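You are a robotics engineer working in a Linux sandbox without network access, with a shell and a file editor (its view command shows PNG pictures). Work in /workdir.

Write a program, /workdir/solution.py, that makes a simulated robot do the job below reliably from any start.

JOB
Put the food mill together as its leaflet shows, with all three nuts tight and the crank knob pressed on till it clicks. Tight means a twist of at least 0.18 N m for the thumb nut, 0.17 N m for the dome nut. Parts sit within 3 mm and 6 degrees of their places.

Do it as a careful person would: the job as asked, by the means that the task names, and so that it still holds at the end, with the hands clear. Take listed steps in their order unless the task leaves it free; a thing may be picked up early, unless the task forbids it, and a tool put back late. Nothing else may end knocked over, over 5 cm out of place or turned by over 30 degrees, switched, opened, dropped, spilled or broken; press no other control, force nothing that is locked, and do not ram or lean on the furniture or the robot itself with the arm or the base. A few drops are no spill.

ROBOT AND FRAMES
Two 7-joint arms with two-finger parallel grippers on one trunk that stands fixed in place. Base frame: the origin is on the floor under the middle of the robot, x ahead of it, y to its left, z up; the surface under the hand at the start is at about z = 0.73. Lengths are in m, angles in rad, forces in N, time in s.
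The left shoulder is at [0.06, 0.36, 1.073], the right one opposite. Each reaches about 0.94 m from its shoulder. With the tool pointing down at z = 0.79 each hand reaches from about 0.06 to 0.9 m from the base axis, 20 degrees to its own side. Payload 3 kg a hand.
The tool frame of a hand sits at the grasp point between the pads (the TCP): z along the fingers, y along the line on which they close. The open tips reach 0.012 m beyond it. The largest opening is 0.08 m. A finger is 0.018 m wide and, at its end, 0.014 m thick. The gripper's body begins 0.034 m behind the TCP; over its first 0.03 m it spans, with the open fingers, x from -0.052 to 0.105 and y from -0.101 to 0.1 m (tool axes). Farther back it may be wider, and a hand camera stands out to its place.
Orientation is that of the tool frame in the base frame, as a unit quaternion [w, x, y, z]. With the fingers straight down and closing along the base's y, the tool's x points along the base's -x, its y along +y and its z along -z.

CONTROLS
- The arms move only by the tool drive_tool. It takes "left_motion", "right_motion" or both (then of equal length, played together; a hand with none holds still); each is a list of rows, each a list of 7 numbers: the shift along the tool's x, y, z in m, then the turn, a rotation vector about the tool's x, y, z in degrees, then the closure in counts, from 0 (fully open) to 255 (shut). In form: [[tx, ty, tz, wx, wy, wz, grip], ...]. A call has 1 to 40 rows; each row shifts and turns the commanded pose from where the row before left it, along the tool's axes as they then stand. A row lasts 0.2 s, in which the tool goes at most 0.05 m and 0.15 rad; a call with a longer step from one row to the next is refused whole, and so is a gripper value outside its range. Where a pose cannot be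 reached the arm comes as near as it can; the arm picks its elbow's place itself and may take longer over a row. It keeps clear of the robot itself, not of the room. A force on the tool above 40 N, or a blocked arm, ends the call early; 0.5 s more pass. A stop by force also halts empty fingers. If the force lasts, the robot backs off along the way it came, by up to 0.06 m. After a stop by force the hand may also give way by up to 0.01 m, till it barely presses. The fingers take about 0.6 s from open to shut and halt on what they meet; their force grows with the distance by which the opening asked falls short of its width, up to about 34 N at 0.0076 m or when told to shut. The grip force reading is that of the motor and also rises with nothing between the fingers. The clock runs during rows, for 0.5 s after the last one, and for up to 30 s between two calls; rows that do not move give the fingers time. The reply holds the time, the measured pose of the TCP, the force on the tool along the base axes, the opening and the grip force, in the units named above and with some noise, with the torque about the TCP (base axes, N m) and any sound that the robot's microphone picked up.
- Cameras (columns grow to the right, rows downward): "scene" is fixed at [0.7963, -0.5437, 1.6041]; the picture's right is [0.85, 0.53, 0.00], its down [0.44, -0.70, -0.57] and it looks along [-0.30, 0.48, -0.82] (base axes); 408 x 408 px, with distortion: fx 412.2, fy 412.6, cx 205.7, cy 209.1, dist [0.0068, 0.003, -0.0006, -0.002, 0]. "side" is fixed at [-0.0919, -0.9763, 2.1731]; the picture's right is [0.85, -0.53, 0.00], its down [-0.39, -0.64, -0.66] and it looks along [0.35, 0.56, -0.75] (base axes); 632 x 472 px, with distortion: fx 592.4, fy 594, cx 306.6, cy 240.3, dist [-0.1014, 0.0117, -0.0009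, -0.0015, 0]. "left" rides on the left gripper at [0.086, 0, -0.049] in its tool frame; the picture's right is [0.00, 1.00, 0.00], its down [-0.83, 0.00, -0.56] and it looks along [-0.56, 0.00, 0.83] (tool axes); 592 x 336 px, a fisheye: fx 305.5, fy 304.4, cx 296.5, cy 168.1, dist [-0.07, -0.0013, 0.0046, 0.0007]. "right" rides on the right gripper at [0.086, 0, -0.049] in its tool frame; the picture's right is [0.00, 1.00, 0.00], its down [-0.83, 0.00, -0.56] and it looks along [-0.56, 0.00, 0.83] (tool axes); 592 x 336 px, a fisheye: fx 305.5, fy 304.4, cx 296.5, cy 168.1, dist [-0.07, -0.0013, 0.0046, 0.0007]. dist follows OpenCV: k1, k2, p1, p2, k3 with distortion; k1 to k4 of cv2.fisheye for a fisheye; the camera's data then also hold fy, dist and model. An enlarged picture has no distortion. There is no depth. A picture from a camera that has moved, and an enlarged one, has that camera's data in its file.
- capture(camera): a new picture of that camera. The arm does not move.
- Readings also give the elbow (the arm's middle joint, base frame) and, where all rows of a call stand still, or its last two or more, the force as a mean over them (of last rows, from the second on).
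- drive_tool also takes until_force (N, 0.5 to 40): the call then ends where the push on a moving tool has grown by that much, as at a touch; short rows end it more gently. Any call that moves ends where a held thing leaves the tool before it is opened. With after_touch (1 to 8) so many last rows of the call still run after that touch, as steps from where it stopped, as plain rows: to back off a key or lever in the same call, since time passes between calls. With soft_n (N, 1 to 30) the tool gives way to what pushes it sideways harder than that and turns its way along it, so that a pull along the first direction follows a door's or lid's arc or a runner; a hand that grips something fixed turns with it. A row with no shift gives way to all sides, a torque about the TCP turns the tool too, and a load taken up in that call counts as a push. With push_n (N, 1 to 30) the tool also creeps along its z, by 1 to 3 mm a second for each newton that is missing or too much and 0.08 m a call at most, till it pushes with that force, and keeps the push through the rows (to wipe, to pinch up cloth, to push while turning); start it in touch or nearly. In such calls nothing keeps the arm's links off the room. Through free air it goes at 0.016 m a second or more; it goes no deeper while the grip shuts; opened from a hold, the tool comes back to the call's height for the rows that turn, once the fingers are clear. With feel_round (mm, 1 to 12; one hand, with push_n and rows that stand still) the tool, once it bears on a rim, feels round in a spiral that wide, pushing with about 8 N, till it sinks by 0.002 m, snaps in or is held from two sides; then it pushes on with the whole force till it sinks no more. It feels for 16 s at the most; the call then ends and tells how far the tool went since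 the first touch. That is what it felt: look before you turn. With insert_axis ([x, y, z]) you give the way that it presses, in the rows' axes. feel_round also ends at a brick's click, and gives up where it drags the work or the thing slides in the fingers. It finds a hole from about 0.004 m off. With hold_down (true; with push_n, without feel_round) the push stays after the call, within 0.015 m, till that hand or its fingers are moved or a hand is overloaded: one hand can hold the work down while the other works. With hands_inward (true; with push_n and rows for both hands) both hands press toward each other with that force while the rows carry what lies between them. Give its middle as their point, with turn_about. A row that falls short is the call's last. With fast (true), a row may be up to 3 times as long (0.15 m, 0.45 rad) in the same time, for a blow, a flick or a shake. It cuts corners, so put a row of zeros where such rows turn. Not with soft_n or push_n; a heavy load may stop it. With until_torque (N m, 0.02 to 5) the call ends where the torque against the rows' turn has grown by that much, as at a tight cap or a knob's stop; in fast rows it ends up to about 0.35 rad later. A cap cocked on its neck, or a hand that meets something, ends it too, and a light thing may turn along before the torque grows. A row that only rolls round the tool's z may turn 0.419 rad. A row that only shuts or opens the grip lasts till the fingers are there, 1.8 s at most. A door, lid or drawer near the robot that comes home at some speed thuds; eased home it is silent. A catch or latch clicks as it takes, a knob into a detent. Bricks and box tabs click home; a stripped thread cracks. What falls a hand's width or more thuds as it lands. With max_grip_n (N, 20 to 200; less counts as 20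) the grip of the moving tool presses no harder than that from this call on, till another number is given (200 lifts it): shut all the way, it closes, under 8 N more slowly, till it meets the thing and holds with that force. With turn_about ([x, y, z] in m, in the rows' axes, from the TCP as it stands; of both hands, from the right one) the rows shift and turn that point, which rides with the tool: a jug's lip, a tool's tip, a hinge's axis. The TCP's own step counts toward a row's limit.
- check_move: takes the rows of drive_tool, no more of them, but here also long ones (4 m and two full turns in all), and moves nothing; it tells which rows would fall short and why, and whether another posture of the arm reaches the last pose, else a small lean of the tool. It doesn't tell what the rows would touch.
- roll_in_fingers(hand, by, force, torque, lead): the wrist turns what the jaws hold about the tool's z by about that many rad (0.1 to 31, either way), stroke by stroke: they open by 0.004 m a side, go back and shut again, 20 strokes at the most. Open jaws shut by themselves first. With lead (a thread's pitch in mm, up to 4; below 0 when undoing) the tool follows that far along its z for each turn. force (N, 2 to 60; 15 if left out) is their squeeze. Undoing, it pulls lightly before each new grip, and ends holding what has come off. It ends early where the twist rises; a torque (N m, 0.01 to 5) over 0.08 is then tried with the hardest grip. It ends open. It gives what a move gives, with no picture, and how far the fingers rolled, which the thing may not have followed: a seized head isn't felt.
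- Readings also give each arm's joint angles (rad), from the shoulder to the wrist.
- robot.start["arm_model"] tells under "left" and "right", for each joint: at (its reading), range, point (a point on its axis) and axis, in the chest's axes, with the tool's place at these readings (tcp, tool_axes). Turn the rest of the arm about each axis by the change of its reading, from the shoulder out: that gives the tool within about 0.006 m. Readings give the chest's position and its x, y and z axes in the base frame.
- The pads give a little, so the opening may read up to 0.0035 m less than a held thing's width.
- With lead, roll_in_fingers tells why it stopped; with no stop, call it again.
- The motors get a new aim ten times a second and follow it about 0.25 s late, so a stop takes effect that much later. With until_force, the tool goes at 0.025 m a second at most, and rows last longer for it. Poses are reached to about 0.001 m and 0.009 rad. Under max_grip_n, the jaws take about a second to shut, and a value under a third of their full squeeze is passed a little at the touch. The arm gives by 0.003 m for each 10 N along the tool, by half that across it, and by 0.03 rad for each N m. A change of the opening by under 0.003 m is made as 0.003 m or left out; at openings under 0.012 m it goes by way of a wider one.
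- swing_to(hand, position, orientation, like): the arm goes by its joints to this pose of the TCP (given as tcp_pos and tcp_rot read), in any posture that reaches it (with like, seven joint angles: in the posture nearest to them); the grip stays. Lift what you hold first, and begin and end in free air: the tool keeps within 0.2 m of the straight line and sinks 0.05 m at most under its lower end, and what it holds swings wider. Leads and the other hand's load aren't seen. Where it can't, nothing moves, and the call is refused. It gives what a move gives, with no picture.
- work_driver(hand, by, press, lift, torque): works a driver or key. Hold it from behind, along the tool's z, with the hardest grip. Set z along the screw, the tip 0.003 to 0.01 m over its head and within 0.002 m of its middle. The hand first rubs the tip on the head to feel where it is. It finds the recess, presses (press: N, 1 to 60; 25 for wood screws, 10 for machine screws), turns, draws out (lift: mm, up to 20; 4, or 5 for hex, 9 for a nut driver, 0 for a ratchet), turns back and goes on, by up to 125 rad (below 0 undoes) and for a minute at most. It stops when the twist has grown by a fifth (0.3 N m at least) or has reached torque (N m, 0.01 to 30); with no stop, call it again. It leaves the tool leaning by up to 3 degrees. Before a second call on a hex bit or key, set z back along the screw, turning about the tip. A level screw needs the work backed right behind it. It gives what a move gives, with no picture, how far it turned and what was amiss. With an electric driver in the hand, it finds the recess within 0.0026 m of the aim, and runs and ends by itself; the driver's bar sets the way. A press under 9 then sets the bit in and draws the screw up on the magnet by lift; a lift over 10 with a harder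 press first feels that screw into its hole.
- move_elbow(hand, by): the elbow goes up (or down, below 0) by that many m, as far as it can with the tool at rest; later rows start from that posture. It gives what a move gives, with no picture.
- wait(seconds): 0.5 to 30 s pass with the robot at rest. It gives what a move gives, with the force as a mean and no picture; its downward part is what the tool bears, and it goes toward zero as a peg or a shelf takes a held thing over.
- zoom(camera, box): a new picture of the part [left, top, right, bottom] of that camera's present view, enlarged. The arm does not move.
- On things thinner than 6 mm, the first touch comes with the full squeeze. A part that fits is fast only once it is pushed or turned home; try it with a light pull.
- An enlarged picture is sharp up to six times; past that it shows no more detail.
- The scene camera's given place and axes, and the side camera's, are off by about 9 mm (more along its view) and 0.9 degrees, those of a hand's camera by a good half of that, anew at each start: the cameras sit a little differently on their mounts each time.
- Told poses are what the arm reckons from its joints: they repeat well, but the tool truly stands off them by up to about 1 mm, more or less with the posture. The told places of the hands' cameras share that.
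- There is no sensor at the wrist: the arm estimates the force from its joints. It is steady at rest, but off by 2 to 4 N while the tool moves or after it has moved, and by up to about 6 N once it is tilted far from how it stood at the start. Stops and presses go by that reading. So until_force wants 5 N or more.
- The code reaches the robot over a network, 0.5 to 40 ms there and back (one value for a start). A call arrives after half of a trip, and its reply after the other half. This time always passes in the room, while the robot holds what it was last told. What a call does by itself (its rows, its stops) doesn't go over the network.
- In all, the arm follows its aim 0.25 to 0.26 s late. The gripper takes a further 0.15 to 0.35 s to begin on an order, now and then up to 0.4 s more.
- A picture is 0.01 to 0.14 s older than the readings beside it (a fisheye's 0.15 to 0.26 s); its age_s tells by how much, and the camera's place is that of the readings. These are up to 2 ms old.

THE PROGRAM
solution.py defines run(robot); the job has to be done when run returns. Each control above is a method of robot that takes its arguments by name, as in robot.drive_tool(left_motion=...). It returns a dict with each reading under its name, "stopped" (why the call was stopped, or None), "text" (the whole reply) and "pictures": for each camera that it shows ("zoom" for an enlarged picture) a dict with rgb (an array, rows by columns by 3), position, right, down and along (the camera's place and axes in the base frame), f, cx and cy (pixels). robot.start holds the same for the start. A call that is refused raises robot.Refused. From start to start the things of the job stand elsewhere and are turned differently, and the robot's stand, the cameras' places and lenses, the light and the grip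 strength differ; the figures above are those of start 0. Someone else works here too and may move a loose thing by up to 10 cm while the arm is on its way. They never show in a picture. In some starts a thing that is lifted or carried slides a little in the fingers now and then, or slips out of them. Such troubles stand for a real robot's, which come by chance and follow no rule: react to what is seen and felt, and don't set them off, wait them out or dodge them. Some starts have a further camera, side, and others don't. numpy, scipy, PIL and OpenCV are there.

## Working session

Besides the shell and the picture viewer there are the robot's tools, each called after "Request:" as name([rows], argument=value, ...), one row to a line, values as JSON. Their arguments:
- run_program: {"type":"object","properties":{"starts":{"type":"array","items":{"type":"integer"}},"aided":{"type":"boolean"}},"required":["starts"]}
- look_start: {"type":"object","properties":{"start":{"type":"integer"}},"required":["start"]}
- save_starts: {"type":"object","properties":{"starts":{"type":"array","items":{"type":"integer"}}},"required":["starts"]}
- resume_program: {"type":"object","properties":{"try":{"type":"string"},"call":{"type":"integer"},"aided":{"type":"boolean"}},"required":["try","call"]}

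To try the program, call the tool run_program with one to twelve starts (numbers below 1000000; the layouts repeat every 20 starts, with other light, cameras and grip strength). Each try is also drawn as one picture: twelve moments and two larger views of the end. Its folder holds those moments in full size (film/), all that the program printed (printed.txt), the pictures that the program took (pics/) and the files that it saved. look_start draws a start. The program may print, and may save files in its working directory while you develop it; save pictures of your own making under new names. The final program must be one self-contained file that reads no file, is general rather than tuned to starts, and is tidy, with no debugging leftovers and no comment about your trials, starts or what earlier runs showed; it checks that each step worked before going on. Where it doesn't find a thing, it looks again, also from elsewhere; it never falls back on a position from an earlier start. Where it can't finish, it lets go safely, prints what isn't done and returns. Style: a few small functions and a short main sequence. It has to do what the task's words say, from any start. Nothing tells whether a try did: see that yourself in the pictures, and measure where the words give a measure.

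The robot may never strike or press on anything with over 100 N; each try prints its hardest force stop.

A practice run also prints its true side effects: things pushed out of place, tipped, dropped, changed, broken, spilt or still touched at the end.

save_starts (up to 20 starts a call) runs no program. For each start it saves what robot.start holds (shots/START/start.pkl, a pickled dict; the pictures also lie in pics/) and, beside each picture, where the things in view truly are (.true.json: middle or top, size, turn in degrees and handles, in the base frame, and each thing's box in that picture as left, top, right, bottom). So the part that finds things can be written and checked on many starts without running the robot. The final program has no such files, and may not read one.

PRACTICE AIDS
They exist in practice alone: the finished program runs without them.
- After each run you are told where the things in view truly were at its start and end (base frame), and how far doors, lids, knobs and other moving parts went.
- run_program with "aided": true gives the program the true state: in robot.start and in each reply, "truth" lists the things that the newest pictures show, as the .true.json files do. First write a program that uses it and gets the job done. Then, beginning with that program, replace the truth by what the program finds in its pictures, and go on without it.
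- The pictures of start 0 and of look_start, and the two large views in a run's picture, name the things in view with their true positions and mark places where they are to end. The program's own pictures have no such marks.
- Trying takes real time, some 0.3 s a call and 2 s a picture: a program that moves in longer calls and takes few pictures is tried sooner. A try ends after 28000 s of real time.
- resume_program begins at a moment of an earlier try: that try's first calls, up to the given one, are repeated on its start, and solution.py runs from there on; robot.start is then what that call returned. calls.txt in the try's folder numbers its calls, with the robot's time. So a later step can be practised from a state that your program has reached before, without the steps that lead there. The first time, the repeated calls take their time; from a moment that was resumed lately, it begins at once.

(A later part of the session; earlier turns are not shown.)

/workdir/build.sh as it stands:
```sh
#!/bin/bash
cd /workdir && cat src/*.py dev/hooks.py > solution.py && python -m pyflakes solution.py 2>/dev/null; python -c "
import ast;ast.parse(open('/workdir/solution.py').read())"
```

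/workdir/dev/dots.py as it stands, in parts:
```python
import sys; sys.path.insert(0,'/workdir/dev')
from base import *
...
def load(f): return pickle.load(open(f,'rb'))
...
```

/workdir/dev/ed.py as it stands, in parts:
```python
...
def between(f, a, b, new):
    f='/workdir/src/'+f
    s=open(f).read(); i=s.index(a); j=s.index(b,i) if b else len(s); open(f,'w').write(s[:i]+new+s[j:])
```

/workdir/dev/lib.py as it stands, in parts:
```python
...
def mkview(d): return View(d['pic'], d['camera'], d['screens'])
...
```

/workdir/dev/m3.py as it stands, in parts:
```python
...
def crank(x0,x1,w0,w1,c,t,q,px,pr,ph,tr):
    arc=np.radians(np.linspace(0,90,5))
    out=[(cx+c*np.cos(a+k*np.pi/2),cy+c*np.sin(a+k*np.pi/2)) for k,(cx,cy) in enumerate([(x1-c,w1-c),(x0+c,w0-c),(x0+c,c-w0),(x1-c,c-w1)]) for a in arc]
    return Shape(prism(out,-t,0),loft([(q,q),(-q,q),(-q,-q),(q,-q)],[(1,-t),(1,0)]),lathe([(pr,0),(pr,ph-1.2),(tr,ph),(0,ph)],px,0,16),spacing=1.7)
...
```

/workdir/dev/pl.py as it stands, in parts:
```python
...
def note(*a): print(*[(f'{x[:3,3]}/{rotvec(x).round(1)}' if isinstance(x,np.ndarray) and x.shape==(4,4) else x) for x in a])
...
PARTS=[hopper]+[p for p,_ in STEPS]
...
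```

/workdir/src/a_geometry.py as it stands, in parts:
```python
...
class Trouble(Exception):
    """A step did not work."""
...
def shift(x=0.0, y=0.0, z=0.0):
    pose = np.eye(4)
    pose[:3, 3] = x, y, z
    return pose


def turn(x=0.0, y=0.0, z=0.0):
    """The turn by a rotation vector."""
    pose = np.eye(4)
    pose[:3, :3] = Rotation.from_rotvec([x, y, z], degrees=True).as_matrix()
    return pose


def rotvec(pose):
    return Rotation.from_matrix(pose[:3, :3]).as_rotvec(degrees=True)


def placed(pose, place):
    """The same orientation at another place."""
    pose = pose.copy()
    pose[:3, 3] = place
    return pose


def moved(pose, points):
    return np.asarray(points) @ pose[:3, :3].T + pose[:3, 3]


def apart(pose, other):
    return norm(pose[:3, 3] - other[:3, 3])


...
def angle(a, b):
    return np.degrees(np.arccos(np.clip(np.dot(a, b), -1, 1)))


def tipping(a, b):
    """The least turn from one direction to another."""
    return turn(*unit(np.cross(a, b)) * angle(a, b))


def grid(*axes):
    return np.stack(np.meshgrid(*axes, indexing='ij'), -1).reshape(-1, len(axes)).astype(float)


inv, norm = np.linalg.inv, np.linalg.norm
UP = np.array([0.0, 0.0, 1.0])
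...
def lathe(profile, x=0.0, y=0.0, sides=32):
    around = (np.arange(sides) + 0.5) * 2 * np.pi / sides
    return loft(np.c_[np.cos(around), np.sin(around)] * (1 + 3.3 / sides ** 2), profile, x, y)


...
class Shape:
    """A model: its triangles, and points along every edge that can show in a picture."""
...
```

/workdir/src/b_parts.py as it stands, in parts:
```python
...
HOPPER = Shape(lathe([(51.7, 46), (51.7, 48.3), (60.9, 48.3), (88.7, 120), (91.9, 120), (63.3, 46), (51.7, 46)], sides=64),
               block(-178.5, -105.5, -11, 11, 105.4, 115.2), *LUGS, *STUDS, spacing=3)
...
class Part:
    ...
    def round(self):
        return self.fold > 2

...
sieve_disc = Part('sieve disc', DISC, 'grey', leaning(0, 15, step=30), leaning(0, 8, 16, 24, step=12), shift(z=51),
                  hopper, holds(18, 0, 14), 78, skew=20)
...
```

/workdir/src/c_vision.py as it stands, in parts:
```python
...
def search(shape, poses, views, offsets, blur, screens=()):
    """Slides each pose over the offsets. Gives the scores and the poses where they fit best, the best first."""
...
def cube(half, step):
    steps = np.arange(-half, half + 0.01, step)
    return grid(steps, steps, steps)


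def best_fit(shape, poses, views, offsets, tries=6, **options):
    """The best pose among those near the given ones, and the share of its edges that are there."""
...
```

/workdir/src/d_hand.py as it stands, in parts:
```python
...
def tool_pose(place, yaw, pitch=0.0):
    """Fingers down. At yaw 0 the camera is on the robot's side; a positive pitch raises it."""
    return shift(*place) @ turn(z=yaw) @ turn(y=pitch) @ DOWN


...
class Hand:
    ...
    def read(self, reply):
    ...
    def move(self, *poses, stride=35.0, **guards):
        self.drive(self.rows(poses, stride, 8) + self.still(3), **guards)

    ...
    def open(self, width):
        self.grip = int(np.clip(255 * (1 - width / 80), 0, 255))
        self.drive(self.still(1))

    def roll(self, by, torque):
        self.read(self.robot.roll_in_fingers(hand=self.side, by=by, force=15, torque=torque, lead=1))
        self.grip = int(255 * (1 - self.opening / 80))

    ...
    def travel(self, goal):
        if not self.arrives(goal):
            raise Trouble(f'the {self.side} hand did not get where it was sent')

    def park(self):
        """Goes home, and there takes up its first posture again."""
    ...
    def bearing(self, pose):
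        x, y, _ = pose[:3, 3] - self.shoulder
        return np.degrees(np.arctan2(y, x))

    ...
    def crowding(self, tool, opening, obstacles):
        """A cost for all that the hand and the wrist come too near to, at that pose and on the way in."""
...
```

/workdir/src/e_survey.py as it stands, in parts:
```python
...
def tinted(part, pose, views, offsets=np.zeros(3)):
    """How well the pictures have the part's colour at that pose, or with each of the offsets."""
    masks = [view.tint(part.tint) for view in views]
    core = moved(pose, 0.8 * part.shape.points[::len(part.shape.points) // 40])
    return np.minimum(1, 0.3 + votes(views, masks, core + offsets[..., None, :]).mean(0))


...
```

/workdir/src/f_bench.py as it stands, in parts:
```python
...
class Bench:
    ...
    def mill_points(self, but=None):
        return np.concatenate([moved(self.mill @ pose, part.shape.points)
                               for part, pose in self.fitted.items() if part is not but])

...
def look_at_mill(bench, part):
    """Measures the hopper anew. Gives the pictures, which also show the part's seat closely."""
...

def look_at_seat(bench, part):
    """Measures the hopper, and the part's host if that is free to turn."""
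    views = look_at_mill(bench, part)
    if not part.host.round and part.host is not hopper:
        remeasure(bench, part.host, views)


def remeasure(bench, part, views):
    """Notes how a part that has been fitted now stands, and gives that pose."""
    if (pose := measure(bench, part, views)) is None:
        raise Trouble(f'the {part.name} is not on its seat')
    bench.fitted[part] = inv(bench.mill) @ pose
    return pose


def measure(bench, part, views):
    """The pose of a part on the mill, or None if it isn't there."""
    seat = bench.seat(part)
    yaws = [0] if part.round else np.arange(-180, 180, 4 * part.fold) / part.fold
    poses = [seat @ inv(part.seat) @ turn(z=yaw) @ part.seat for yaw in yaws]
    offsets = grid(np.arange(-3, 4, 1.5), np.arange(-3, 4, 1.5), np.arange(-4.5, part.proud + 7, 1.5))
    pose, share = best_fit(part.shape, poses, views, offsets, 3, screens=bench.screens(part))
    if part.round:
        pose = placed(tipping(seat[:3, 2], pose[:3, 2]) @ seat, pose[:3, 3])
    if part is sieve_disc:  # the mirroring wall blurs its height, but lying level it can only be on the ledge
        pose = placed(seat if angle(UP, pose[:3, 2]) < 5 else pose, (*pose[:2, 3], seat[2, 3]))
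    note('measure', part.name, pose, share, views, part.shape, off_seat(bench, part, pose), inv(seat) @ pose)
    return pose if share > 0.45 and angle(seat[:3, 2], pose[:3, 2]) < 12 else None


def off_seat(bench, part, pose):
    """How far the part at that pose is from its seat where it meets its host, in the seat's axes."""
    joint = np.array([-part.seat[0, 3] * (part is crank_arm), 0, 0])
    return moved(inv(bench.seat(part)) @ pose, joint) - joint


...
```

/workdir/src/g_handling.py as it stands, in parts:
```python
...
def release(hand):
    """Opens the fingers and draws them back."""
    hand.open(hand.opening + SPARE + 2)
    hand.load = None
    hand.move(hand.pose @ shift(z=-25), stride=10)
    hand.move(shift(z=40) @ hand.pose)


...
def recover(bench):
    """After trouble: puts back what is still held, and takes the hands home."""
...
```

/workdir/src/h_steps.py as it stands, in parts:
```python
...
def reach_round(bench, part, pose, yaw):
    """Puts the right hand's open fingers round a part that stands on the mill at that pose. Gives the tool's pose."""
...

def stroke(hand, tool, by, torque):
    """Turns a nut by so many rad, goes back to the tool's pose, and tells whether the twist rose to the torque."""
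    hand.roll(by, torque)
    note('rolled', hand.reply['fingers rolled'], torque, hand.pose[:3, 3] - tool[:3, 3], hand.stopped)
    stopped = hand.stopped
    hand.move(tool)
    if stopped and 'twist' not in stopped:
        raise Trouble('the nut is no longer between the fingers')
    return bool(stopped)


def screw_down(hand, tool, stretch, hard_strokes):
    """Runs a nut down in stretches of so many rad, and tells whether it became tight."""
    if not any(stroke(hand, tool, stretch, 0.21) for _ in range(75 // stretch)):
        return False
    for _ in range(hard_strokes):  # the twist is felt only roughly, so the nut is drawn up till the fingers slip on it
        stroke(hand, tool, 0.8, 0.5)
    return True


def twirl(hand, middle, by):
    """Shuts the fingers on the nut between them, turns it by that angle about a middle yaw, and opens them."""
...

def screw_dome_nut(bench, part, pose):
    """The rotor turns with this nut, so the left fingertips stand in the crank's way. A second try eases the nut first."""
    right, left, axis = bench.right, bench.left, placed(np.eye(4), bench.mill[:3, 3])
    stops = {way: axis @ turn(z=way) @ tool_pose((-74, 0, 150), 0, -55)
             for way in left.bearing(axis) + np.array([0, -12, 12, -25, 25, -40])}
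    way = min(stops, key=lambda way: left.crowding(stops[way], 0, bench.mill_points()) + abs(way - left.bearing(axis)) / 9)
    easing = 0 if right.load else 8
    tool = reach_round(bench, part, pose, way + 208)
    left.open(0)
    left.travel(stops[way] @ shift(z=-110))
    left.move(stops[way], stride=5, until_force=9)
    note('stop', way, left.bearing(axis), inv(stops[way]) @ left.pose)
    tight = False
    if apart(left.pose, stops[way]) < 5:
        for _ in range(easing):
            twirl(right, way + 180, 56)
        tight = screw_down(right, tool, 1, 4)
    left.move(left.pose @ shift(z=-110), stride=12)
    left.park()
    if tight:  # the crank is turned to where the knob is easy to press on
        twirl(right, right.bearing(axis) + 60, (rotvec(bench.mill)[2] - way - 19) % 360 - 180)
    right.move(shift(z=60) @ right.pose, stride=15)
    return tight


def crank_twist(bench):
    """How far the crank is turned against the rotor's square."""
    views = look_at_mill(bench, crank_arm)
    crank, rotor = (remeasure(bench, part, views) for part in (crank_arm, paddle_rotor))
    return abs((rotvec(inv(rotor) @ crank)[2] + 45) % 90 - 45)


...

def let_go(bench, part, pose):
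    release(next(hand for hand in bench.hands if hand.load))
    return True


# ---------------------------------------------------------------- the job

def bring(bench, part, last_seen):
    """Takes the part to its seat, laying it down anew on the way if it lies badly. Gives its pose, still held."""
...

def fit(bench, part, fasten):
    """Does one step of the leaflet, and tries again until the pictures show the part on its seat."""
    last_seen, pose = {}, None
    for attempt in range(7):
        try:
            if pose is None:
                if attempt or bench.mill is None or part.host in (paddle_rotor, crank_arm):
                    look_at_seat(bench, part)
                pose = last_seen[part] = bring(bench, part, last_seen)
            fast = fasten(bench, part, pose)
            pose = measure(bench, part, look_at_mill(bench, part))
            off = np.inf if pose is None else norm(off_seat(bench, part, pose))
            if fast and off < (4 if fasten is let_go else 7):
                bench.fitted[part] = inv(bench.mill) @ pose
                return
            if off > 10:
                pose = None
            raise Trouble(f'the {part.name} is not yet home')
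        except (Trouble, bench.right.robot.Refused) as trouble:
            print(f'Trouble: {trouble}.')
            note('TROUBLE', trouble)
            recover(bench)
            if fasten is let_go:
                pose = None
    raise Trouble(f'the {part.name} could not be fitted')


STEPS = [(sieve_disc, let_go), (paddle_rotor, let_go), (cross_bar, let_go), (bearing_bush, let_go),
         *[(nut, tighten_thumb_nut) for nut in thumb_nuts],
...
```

```bash
cd /workdir; cat dev/t60.out; sed -n 1,50p src/b_parts.py; cat dev/sh.py; grep -E "\] (mill|measure sieve)" runs/044_start78/log.txt | head -3 | cut -c1-200
```

```text
043_start73
044_start76 | disc 0.70/0/1.0!! | roto 0.30/7/1.0 | bar 0.18/9/0.3 | bush 0.48/5/0.5 | nut 0.38/6/0.3 | nut 0.30/6/0.4
044_start77 | disc 0.72/0/1.0!! | roto 0.27/4/1.0 | bar 0.15/10/0.3 | bush 0.41/6/0.4 | nut 0.30/7/0.4 | nut 0.29/7/0.3 | arm 0.27/6/0.7 | nut 0.46/9/0.3!!
044_start78 | disc 0.70/1/1.0!! | roto 0.29/6/1.0 | bar 0.15/6/0.3 | bush 0.37/6/0.6 | nut 0.37/6/0.3 | nut 0.42/8/0.4 | arm 0.32/8/0.5 | nut 0.46/9/0.3!! | knob 0.18/8/0.6
044_start79 | disc 0.74/1/1.0!!
044_start80 | disc 0.75/1/1.0!! | roto 0.30/6/1.0 | bar 0.18/9/0.3 | bush 0.38/2/0.5 | nut 0.37/5/0.3 | nut 0.29/3/0.3 | arm 0.30/8/0.7 | nut 0.39/9/0.3 | knob 0.19/7/0.3
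044_start81 | disc 0.55/2/1.0!! | roto 0.29/5/1.0 | bar 0.15/8/0.3 | bush 0.38/4/0.5 | nut 0.25/8/0.3 | nut 0.38/5/0.3 | arm 0.30/11/0.6 | nut 0.31/7/0.3 | knob 0.17/3/0.6
044_start82 | disc 0.71/0/1.0!! | roto 0.30/5/1.0 | bar 0.17/4/0.3 | bush 0.36/4/0.6 | nut 0.40/7/0.3 | nut 0.34/8/0.4 | arm 0.28/8/0.8 | nut 0.37/6/0.3 | knob 0.25/5/0.4
044_start83 | disc 0.70/0/1.0!! | roto 0.28/5/1.0 | bar 0.14/6/0.3 | bush 0.32/2/0.4 | nut 0.32/7/0.3 | nut 0.27/4/0.4 | arm 0.26/7/0.9 | nut 0.41/9/0.3 | knob 0.16/5/0.4
044_start84 | disc 0.63/1/1.0!! | roto 0.29/7/1.0 | bar 0.14/7/0.3 | bush 0.35/5/0.5 | nut 0.30/6/0.3 | nut 0.28/7/0.3 | arm 0.27/7/0.5 | nut 0.35/8/0.3 | knob 0.18/6/0.5
044_start93 | disc 0.71/0/1.0!! | roto 0.30/4/1.0 | bar 0.14/9/0.3 | bush 0.36/5/0.5 | nut 0.45/5/0.3 | nut 0.27/9/0.3 | arm 0.27/7/0.9 | nut 0.37/8/0.3 | knob 0.26/3/0.8
# ---------------------------------------------------------------- the parts of the mill

def pin(radius, low, high, x=0.0, y=0.0):
    return lathe([(radius, low), (radius, high - 1.1), (radius - 1, high), (0, high)], x, y, 16)


def blade(start):
    return sheet(np.array([[moved(turn(z=start + 130.5 * part), point)
                            for point in ((12, 0, -31), (55.9, 0, 29.5 * part - 47.2))]
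                           for part in np.linspace(0, 1, 25)]))


def crank_outline():
    corners = [(38.8, 2.6), (-38.5, 5.3), (-38.5, -5.3), (38.8, -2.6)]
    return [moved(shift(*corner) @ turn(z=90 * k + step), (5.6, 0, 0))[:2]
            for k, corner in enumerate(corners) for step in np.linspace(0, 90, 5)]


def leaning(*tilts, step=20):
    """Orientations of a round part with its axis at those tilts."""
    return [turn(z=way) @ turn(y=tilt) for tilt in tilts
            for way in np.linspace(0, 360, max(1, round(360 / step * np.sin(np.radians(tilt)))), endpoint=False)]


def spun(step, span=360, tilts=((0, 0),)):
    """Orientations of a part that is not round, tilted by each roll and pitch."""
    return [turn(z=yaw) @ turn(y=pitch) @ turn(x=roll) for roll, pitch in tilts for yaw in np.arange(0, span, step)]


SQUARE = [(1, 1), (-1, 1), (-1, -1), (1, -1)]
LUGS = [block(-13.3, 13.3, side * 100.6 - 11.9, side * 100.6 + 11.9, 120, 123) for side in (-1, 1)]
STUDS = [pin(2.95, 123, 139, y=side * 100) for side in (-1, 1)]
HOPPER = Shape(lathe([(51.7, 46), (51.7, 48.3), (60.9, 48.3), (88.7, 120), (91.9, 120), (63.3, 46), (51.7, 46)], sides=64),
               block(-178.5, -105.5, -11, 11, 105.4, 115.2), *LUGS, *STUDS, spacing=3)
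DISC = Shape(lathe([(0, -2.5), (59.9, -2.5), (59.9, 0), (0, 0)], sides=64),
             lathe([(8.8, 0), (8.8, 15.9), (4.8, 15.9), (3.5, 14.7), (3.5, 2)]))
ROTOR = Shape(blade(0.5), blade(180.5), block(-3.9, 3.9, -3.9, 3.9, 36, 45.9), pin(2.95, 45.9, 55),
              lathe([(0, -50), (3.2, -50), (3.2, -35), (12.3, -35), (12.3, -26.3), (6, -26.3), (6, 36), (0, 36)]))
BAR = Shape(block(-112.7, 112.7, -13.7, 13.7, -5.9, 0),
            *[lathe([(radius, -5.9), (radius, 0)], x) for radius, x in ((3.8, -100), (9.45, 0), (3.8, 100))], spacing=3)
BARRED_HOPPER = Shape(HOPPER.faces, moved(shift(z=129) @ turn(z=90), BAR.faces), spacing=3)
BUSH = Shape(lathe([(6.4, 7.5), (12.45, 7.5), (12.45, -1), (9, -1), (9, -6.5), (8, -7.5), (6.4, -7.5), (6.4, 7.5)]))
THUMB_NUT = Shape(lathe([(3.3, 7.5), (12.7, 7.5), (12.7, -3.4), (7, -3.4), (7, -7.4), (3.3, -7.4), (3.3, 7.5)]))
CRANK = Shape(prism(crank_outline(), -9.9, 0), loft(SQUARE, [(4.27, -9.9), (4.27, 0)], -33), pin(4, 0, 20, 34.8))
DOME_NUT = Shape(lathe([(3.3, 2), (3.3, -8.5), (12.1, -8.5), (12.1, 2.2), (11.2, 2.3), (9.4, 5.6), (5.6, 7.6), (0, 8.4)]))
KNOB = Shape(lathe([(0, -1), (4.25, -1), (4.25, -21), (10.9, -21), (10.9, -0.5), (13.9, 7.2), (13.8, 16),
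                    (12.6, 18.5), (9.4, 20.6), (0, 20.6)]))
RIBS = [(120, 75, 4, 45), (70, 75, 4, 45), (-5, 60, 20, 5), (-5, -60, 20, 5), (-70, 110, 20, 3), (-70, 85, 20, 4),
        (-70, 45, 20, 5)]
PARTS_BOARD = Shape(block(-165, 165, -145, 145, -10, 0), lathe([(9, 0), (9, 18), (3.6, 18)], 95, -75, 16),
import sys, cv2, numpy as np
# sh.py out width run:num ...
W=int(sys.argv[2]); ims=[]
for a in sys.argv[3:]:
    r,n=a.split(':'); im=cv2.imread(f'/workdir/runs/{r}/n{int(n):03d}.jpg'); h=W
    im=cv2.resize(im,None,fx=h/im.shape[0],fy=h/im.shape[0],interpolation=cv2.INTER_AREA); cv2.putText(im,a[4:],(4,16),0,.5,(0,255,255),1); ims.append(im)
rows=[[]]
for im in ims:
    if sum(i.shape[1] for i in rows[-1])+im.shape[1]>1400 and rows[-1]: rows.append([])
    rows[-1].append(im)
rows=[np.hstack(r) for r in rows]; w=max(r.shape[1] for r in rows)
cv2.imwrite('/workdir/v/'+sys.argv[1],np.vstack([np.pad(r,((0,0),(0,w-r.shape[1]),(0,0))) for r in rows]))
[96] mill [ 507.25 -195.51  729.64]/[-0.  -0.  -0.5] 0.86 #2
[180] mill [ 506.36 -195.49  729.77]/[-0.  -0.  -0.5] 0.72 #9
[180] measure sieve disc [ 506.87 -195.22  780.77]/[-0.  -0.  -0.5] 0.80 [ 0.5   0.28 -0.  ] [ 0.5   0.28 -0.  ]/[ 0. -0. -0.] #10
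```

```bash
cd /workdir; cat > dev/t61.py <<'E'
from pl import *
HUB = Shape(lathe([(8.8, 0), (8.8, 15.9), (4.8, 15.9), (3.5, 14.7), (3.5, 2)]))
P=lambda D:[a for a in D['args'] if isinstance(a,np.ndarray)][0]
ims=[]
for f in sorted(glob.glob('/workdir/runs/044_start*/log.txt')):
    L=open(f).read().split('\n'); d=f[:-7]
    G=lambda l: load(d+'n%03d.pkl'%int(re.search(r'#(\d+)',l)[1]))
    ms=[l for l in L if '] mill ' in l][:2]; out=[]
    items=[(G(m),P(G(m))) for m in ms]+[(G(l),P(G(ms[1]))) for l in L if 'measure sieve' in l][:1]
    for D,mill in items:
        views=[mkview(v) for v in D['views']]
        pose,share=best_fit(HUB,[mill@sieve_disc.seat],views,cube(3,1.5),1,screens=[moved(mill,HOPPER.faces)])
        out.append('%.2f %s'%(share,(inv(mill@sieve_disc.seat)@pose)[:3,3].round(1)))
    print(f[14:-8],*out,sep=' | ')
E
cd dev; OMP_NUM_THREADS=1 python t61.py; cd ..; python dev/sh.py a.png 340 044_start78:2 044_start78:10
```

```text
044_start76 | 0.15 [-2.8  3.5 -5.1] | 0.84 [-0.2 -0.3  0. ] | 0.81 [-0.4 -0.2  0.5]
044_start77 | 0.11 [-1.3  2.6  1.8] | 0.90 [-0.6  0.1 -1.1] | 0.87 [-0.6  0.2 -0.7]
044_start78 | 0.08 [4.  1.6 1.2] | 0.86 [ 0.9 -0.4 -1.5] | 0.81 [ 0.6 -0.3 -1. ]
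044_start79 | 0.13 [7.3 4.2 7. ] | 0.89 [ 0.1 -1.1 -0.5]
044_start80 | 0.15 [-5.8  2.4  6.2] | 0.87 [ 0.1 -0.5 -0.9] | 0.84 [ 0.1 -0.4 -0.4]
044_start81 | 0.10 [-0.3  0.   6.6] | 0.81 [ 0.1 -1.4  0.3] | 0.78 [-0.2 -1.1  0.6]
044_start82 | 0.12 [ 0.4 -2.8  2.8] | 0.84 [ 1.1 -0.7 -0.2] | 0.81 [ 0.7 -0.3  0.4]
044_start83 | 0.15 [1.  3.9 6.3] | 0.86 [ 0.9 -0.8 -1. ] | 0.80 [ 0.6 -0.8 -0.4]
044_start84 | 0.16 [5.2 0.2 7.7] | 0.11 [1.8 1.8 1. ] | 0.84 [-0.4 -1.4 -0.6]
044_start93 | 0.14 [-3.3 -2.6  6.1] | 0.88 [-0.4  0.4 -0.9] | 0.85 [-0.4  0.3 -0.5]
```

View /workdir/v/a.png

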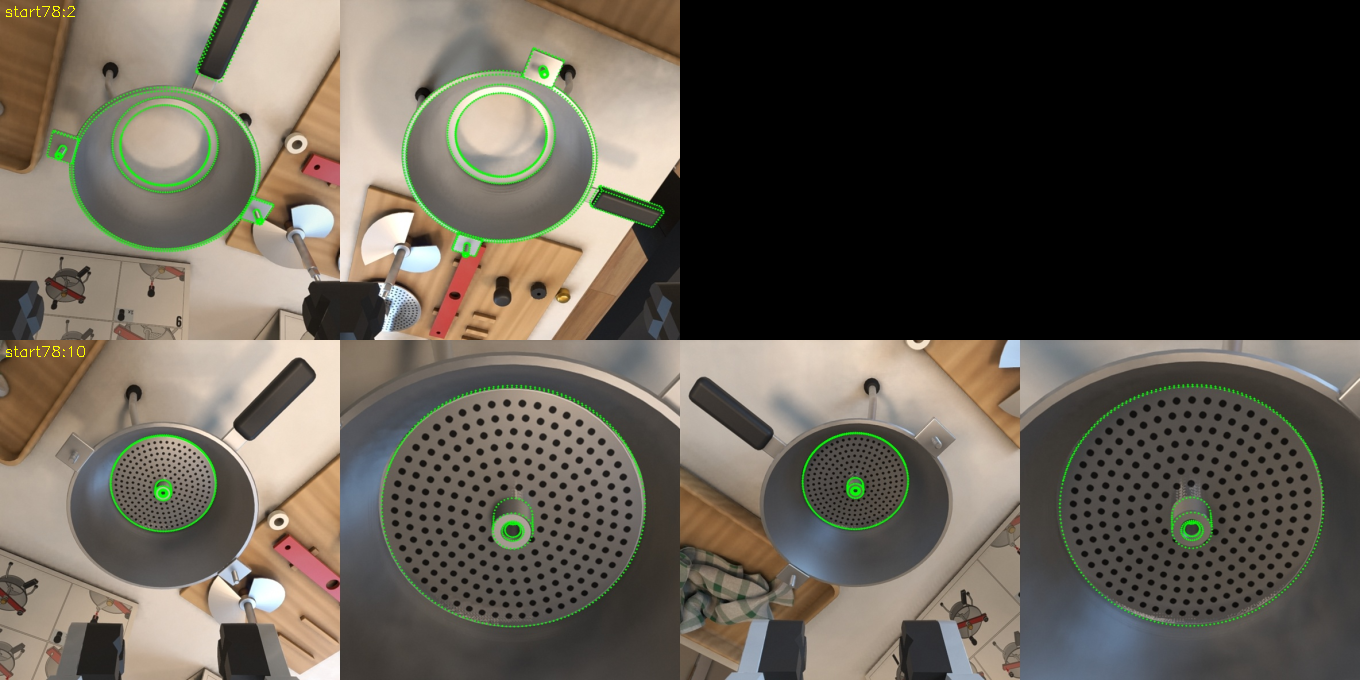

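```bash
cd /workdir; python - <<'E'
import sys; sys.path.insert(0,'/workdir/dev'); from ed import *
sub('b_parts.py','''DISC = Shape(lathe([(0, -2.5), (59.9, -2.5), (59.9, 0), (0, 0)], sides=64),
             lathe([(8.8, 0), (8.8, 15.9), (4.8, 15.9), (3.5, 14.7), (3.5, 2)]))''','''HUB = Shape(lathe([(8.8, 0), (8.8, 15.9), (4.8, 15.9), (3.5, 14.7), (3.5, 2)]))
DISC = Shape(lathe([(0, -2.5), (59.9, -2.5), (59.9, 0), (0, 0)], sides=64), HUB.faces)''')
between('f_bench.py','def look_at_seat','def remeasure','''def look_at_seat(bench, part):
    """Measures the hopper, and the part's host if that is free to turn. Gives the pictures."""
    views = look_at_mill(bench, part)
    if not part.host.round and part.host is not hopper:
        remeasure(bench, part.host, views)
    return views


''')
between('f_bench.py','def measure(','def off_seat','''def measure(bench, part, views):
    """The pose of a part on the mill, or None if it isn't there."""
    seat, screens = bench.seat(part), bench.screens(part)
    yaws = [0] if part.round else np.arange(-180, 180, 4 * part.fold) / part.fold
    sags = (0, 6) if part is crank_arm else (0,)
    poses = [seat @ inv(part.seat) @ turn(z=yaw) @ part.seat @ turn(y=sag) for yaw, sag in grid(yaws, sags)]
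    offsets = grid(np.arange(-3, 4, 1.5), np.arange(-3, 4, 1.5), np.arange(-4.5, part.proud + 7, 1.5))
    pose, share = best_fit(part.shape, poses, views, offsets, 3 * len(sags), screens=screens)
    if part.round:
        pose = placed(tipping(seat[:3, 2], pose[:3, 2]) @ seat, pose[:3, 3])
    if part is sieve_disc:  # the mirroring wall blurs its height, and the bare ledge looks like its rim
        pose = placed(seat if angle(UP, pose[:3, 2]) < 5 else pose, (*pose[:2, 3], seat[2, 3]))
        _, share = best_fit(HUB, [pose], views, cube(3, 1.5), screens=screens)
    note('measure', part.name, pose, share, views, part.shape, off_seat(bench, part, pose), inv(seat) @ pose)
    there = share > 0.45 and tinted(part, pose, views) > 0.5
    return pose if there and angle(seat[:3, 2], pose[:3, 2]) < 12 else None


''')
E
grep -n "def tinted" -A22 src/e_survey.py; sed -n '/^class Shape/,/def edges/p' src/a_geometry.py
cat > dev/t62.py <<'E'
from pl import *
P=lambda D:[a for a in D['args'] if isinstance(a,np.ndarray)][0]
for f in sorted(glob.glob('/workdir/runs/0[234]?_start*/log.txt')):
    L=open(f).read().split('\n'); d=f[:-7]
    G=lambda l: load(d+'n%03d.pkl'%int(re.search(r'#(\d+)',l)[1]))
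    out=[]
    for l in L:
        if '] measure ' in l and '#' in l:
            try: D=G(l)
            except FileNotFoundError: continue
            part=next(p for p in PARTS if p.name==D['args'][1]); views=[mkview(v) for v in D['views']]
            sh=[a for a in D['args'] if isinstance(a,float)][0]
            out.append((part.name,sh,tinted(part,P(D),views),f[14:-8],l[-4:]))
    for o in out:
        if o[1]<0.58 or o[2]<0.7: print(o[0],'%.2f %.2f'%o[1:3],*o[3:],flush=True)
E
cd dev; cat lib.py | head; OMP_NUM_THREADS=1 timeout 500 python t62.py
```

```text
104:def tinted(part, pose, views, offsets=np.zeros(3)):
105-    """How well the pictures have the part's colour at that pose, or with each of the offsets."""
106-    masks = [view.tint(part.tint) for view in views]
107-    core = moved(pose, 0.8 * part.shape.points[::len(part.shape.points) // 40])
108-    return np.minimum(1, 0.3 + votes(views, masks, core + offsets[..., None, :]).mean(0))
109-
110-
111-def plausible(part, pose, views):
112-    """How well the part at that pose agrees with the pictures' colours and with lying on the bench."""
113-    low = lowest(part.shape, pose)
114-    return 1 if part is hopper else tinted(part, pose, views) * np.interp(low, (716, 724, 752, 766), (0.5, 1, 1, 0.5))
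115-
116-
117-def sightings(part, views, things, emptied):
118-    """The poses at which the survey may show the part, the likeliest first."""
119-    step = 3.5 + part.shape.radius / 25
120-    places = likely_places(part, views, things, step)
121-    tiles, rough = places[:, :2] // 110, []
122-    for tile in np.unique(tiles, axis=0):
123-        some = places[(tiles == tile).all(1)]
124-        middle = some.mean(0)
125-        rough += search(part.shape, [placed(sketch, middle) for sketch in part.sketches], facing(views, middle),
126-                        some - middle, 0.5 * step)
class Shape:
    """A model: its triangles, and points along every edge that can show in a picture."""

    def __init__(self, *solids, wires=(), spacing=2.0):
        self.faces = np.concatenate([np.zeros((0, 3, 3)), *solids])
        edges = {(tuple(a), tuple(b)): [] for a, b in wires}
        for face in self.faces.round(5).tolist():
            for a, b, c in (face, face[1:] + face[:1], face[2:] + face[:2]):
                edges.setdefault(tuple(sorted((tuple(a), tuple(b)))), []).append(c)
        rows = []
        for (a, b), tips in edges.items():
            a, b = np.array(a), np.array(b)
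            along, length = unit(b - a), norm(b - a)
            wings = np.array((tips * 2)[:2] if tips else [a, a]) - a
            wings = unit(wings - np.outer(wings @ along, along))
            bend = 180 - angle(*wings)
            count = max(1, round(length / spacing)) * (bend > 1)
            rows += [(a + (b - a) * (i + 0.5) / count, along, wings, bend > 38, length / count) for i in range(count)]
        self.points, self.tangents, self.wings, self.sharp, self.lengths = map(np.array, zip(*rows))
        self.radius = norm(self.points, axis=1).max()

    def edges(self, pose, eye, screens=()):
import pickle, sys, time, glob, os
for f in sorted(glob.glob('/workdir/src/*.py')): exec(open(f).read())
np.set_printoptions(precision=2, suppress=True, linewidth=200)
def load(f): return pickle.load(open(f, 'rb'))
def data(s): return load(sorted(glob.glob(f'/workdir/runs/00[6-8]_start{s}/D.pkl'))[-1])
def mkview(d): return View(d['pic'], d['camera'], d['screens'])
def truth(D):
    T = {}
    for t in D['truth']:
        if 'centre' in t: T[t['name'] + '2' * (t['name'] in T)] = t
crank arm 0.56 1.00 023_start7 #113
paddle rotor 0.72 0.68 041_start70 ] #3
paddle rotor 0.81 0.68 041_start70  #12
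crank arm 0.45 1.00 044_start81  #68
crank arm 0.45 1.00 044_start81  #78
crank arm 0.48 1.00 044_start81  #88
paddle rotor 0.79 0.69 044_start83  #71
crank arm 0.50 1.00 044_start84  #65
```

```bash
cd /workdir; python - <<'E'
import sys; sys.path.insert(0,'/workdir/dev'); from ed import *
sub('f_bench.py','there = share > 0.45 and tinted(part, pose, views) > 0.5','there = share > 0.5 and tinted(part, pose, views) > 0.55')
E
cat > dev/t63.py <<'E'
from pl import *
P=lambda D:[a for a in D['args'] if isinstance(a,np.ndarray)][0]
class FB(Bench):
    def __init__(s): pass
for f in sorted(glob.glob('/workdir/runs/044_start*/log.txt')):
    L=open(f).read().split('\n'); d=f[:-7]
    G=lambda l: load(d+'n%03d.pkl'%int(re.search(r'#(\d+)',l)[1])); D=None; mill=None
    for l in L:
        if '] planned' in l: D=load(d+'plan%03d.pkl'%int(l.split()[2]))
        if '] mill ' in l: mill=P(G(l))
        if D and re.search('measure (crank arm|sieve)',l) and PARTS[D['part']].name in l:
            b=FB(); b.mill=mill; b.fitted={PARTS[k]:v for k,v in D['fitted'].items()}; part=PARTS[D['part']]
            N=G(l); views=[mkview(v) for v in N['views']]; got=[]; measure.__globals__['note']=lambda *a: got.append(a)
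            t=time.time(); pose=measure(b,part,views); a=got[0]
            print(f[14:-8],part.name,'%.2f -> %.2f'%([x for x in N['args'] if isinstance(x,float)][0],a[3]),a[6],rotvec(a[7]).round(1),pose is not None,'%.0fs'%(time.time()-t),flush=True)
E
cd dev; OMP_NUM_THREADS=1 timeout 550 python t63.py
```

```text
044_start76 sieve disc 0.73 -> 0.81 [-0.04  0.1   0.  ] [-0.  0. -0.] True 1s
044_start77 sieve disc 0.75 -> 0.86 [-0.38  0.09 -0.  ] [-0.  0. -0.] True 1s
044_start77 crank arm 0.89 -> 0.89 [1.52 0.7  1.84] [-0.2  7.1  0.5] True 11s
044_start78 sieve disc 0.80 -> 0.81 [ 0.5   0.28 -0.  ] [ 0. -0. -0.] True 1s
044_start78 crank arm 0.82 -> 0.83 [1.99 0.23 2.27] [-0.3  7.5 -0.2] True 10s
044_start80 sieve disc 0.85 -> 0.84 [ 0.37  0.03 -0.  ] [-0. -0. -0.] True 0s
044_start80 crank arm 0.92 -> 0.92 [ 2.51 -0.17  1.23] [1.2 7.5 0.6] True 11s
044_start81 sieve disc 0.74 -> 0.77 [ 0.1  -0.17 -0.  ] [0. 0. 0.] True 1s
044_start81 crank arm 0.45 -> 0.84 [1.73 0.38 1.09] [-0.5  7.2  1.1] True 10s
044_start81 crank arm 0.45 -> 0.85 [1.09 0.38 0.9 ] [-0.6  6.6  0.8] True 10s
044_start81 crank arm 0.48 -> 0.86 [1.9  1.47 3.23] [0.1 8.9 0.5] True 10s
044_start81 crank arm 0.87 -> 0.87 [ 0.74 -0.26  2.57] [0.2 6.5 0.2] True 9s
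044_start82 sieve disc 0.78 -> 0.80 [ 0.71 -0.09 -0.  ] [ 0. -0. -0.] True 0s
044_start82 crank arm 0.86 -> 0.86 [ 0.79 -0.33  1.16] [1.5 5.9 0.7] True 10s
044_start83 sieve disc 0.81 -> 0.81 [ 0.74 -0.25 -0.  ] [-0.  0.  0.] True 0s
044_start83 crank arm 0.87 -> 0.87 [1.81 0.28 1.55] [1.7 6.9 0.6] True 10s
044_start84 sieve disc 0.70 -> 0.84 [-0.55  0.27  0.  ] [-0.  0.  0.] True 1s
044_start84 crank arm 0.50 -> 0.83 [ 1.4  -0.35  1.14] [0.4 6.5 0.7] True 11s
044_start93 sieve disc 0.80 -> 0.85 [-0.5   0.07 -0.  ] [-0. -0.  0.] True 1s
044_start93 crank arm 0.84 -> 0.84 [1.29 0.51 1.82] [-0.7  7.1  0.4] True 11s
```

```bash
cd /workdir; python - <<'E'
import sys; sys.path.insert(0,'/workdir/dev'); from ed import *
sub('f_bench.py','sags = (0, 6)','sags = (0, 7)')
between('h_steps.py','def stroke(','def screw_down','''def stroke(hand, tool, by, torque):
    """Turns a nut by so many rad, goes back to the tool's pose, and tells whether the twist rose to the torque."""
    hand.roll(by, torque)
    note('rolled', hand.reply['fingers rolled'], torque, hand.pose[:3, 3] - tool[:3, 3], hand.stopped)
    why = hand.stopped or ''
    if by > 2:  # over a long turn the hand centres itself on the nut
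        tool[:2, 3] = hand.pose[:2, 3]
    hand.move(tool)
    if 'nothing' in why:
        raise Trouble('the nut is no longer between the fingers')
    return 'twist' in why


''')
between('h_steps.py','def screw_dome_nut','def crank_twist','''def crank_stop(bench, aim):
    """A direction near the aim from which the left fingertips can stand in the crank's way, and the tool's pose."""
    axis, mill = placed(np.eye(4), bench.mill[:3, 3]), bench.mill_points()
    stops = {way: axis @ turn(z=way) @ tool_pose((-74, 0, 150), 0, -55) for way in aim + np.array([0, -12, 12, -25, 25, -40])}
    return min(stops.items(), key=lambda stop: bench.left.crowding(stop[1], 0, mill) + abs(stop[0] - aim) / 9)


def screw_dome_nut(bench, part, pose):
    """The rotor turns with this nut, so the left hand stops the crank. A second try eases the nut first."""
    right, left, again = bench.right, bench.left, not bench.right.load
    way, stop = crank_stop(bench, left.bearing(bench.mill) + again * next(bench.turns))
    detour = tool_pose((560, 260, 1050), way)  # the straight way passes too near the left shoulder
    tool, tight = reach_round(bench, part, pose, way + 208), False
    left.open(0)
    left.travel(detour)
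    left.travel(stop @ shift(z=-110))
    left.move(stop, stride=5, until_force=9)
    note('stop', way, left.bearing(bench.mill), inv(stop) @ left.pose)
    if apart(left.pose, stop) < 5:
        for _ in range(8 * again):
            twirl(right, way + 180, 56)
        tight = screw_down(right, tool, 1, 4)
    left.move(left.pose @ shift(z=-110), stride=12)
    left.travel(detour)
    left.park()
    if tight:  # the crank is turned to where the knob is easy to press on
        twirl(right, right.bearing(bench.mill) + 60, (rotvec(bench.mill)[2] - way - 19) % 360 - 180)
    right.move(shift(z=60) @ right.pose, stride=15)
    return tight


''')
between('h_steps.py','def let_go','# ------','''def let_go(bench, part, pose):
    for hand in bench.hands:
        if hand.load:
            release(hand)
    return True


''')
between('h_steps.py','def fit(','STEPS =','''def fit(bench, part, fasten):
    """Does one step of the leaflet, and tries again until the pictures show the part on its seat."""
    last_seen = {}

    def within(pose, loose, fastened):
        return pose is not None and norm(off_seat(bench, part, pose)) < (loose if fasten is let_go else fastened)

    for attempt in range(7):
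        try:
            if attempt or bench.mill is None or part.host in (paddle_rotor, crank_arm):
                views = look_at_seat(bench, part)
            pose = measure(bench, part, views) if attempt else None
            if not within(pose, 4, 10):
                pose = last_seen[part] = bring(bench, part, last_seen)
            fast = fasten(bench, part, pose)
            pose = measure(bench, part, look_at_mill(bench, part))
            if fast and within(pose, 4, 7):
                bench.fitted[part] = inv(bench.mill) @ pose
                return
            raise Trouble(f'the {part.name} is not yet home')
        except (Trouble, bench.right.robot.Refused) as trouble:
            print(f'Trouble: {trouble}.')
            note('TROUBLE', trouble)
            recover(bench)
    raise Trouble(f'the {part.name} could not be fitted')


''')
E
./build.sh; cat src/a_geometry.py | sed -n 1,75p
```

```text
"""Assembles the food mill in the order of its leaflet.

Every part is found by fitting the edges of its model to pictures of the hand cameras.
Lengths are in mm, angles in degrees, and poses are 4 x 4 matrices in the base frame.
"""
import itertools
from contextlib import suppress
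from dataclasses import dataclass, replace
from functools import reduce

import cv2
import numpy as np
from scipy import ndimage
from scipy.spatial import cKDTree
from scipy.spatial.transform import Rotation


class Trouble(Exception):
    """A step did not work."""


# ---------------------------------------------------------------- poses

def shift(x=0.0, y=0.0, z=0.0):
    pose = np.eye(4)
    pose[:3, 3] = x, y, z
    return pose


def turn(x=0.0, y=0.0, z=0.0):
    """The turn by a rotation vector."""
    pose = np.eye(4)
    pose[:3, :3] = Rotation.from_rotvec([x, y, z], degrees=True).as_matrix()
    return pose


def rotvec(pose):
    return Rotation.from_matrix(pose[:3, :3]).as_rotvec(degrees=True)


def placed(pose, place):
    """The same orientation at another place."""
    pose = pose.copy()
    pose[:3, 3] = place
    return pose


def moved(pose, points):
    return np.asarray(points) @ pose[:3, :3].T + pose[:3, 3]


def apart(pose, other):
    return norm(pose[:3, 3] - other[:3, 3])


def unit(vectors):
    return vectors / (np.linalg.norm(vectors, axis=-1, keepdims=True) + 1e-12)


def angle(a, b):
    return np.degrees(np.arccos(np.clip(np.dot(a, b), -1, 1)))


def tipping(a, b):
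    """The least turn from one direction to another."""
    return turn(*unit(np.cross(a, b)) * angle(a, b))


def grid(*axes):
    return np.stack(np.meshgrid(*axes, indexing='ij'), -1).reshape(-1, len(axes)).astype(float)


inv, norm = np.linalg.inv, np.linalg.norm
UP = np.array([0.0, 0.0, 1.0])
DOWN = turn(y=180)
```

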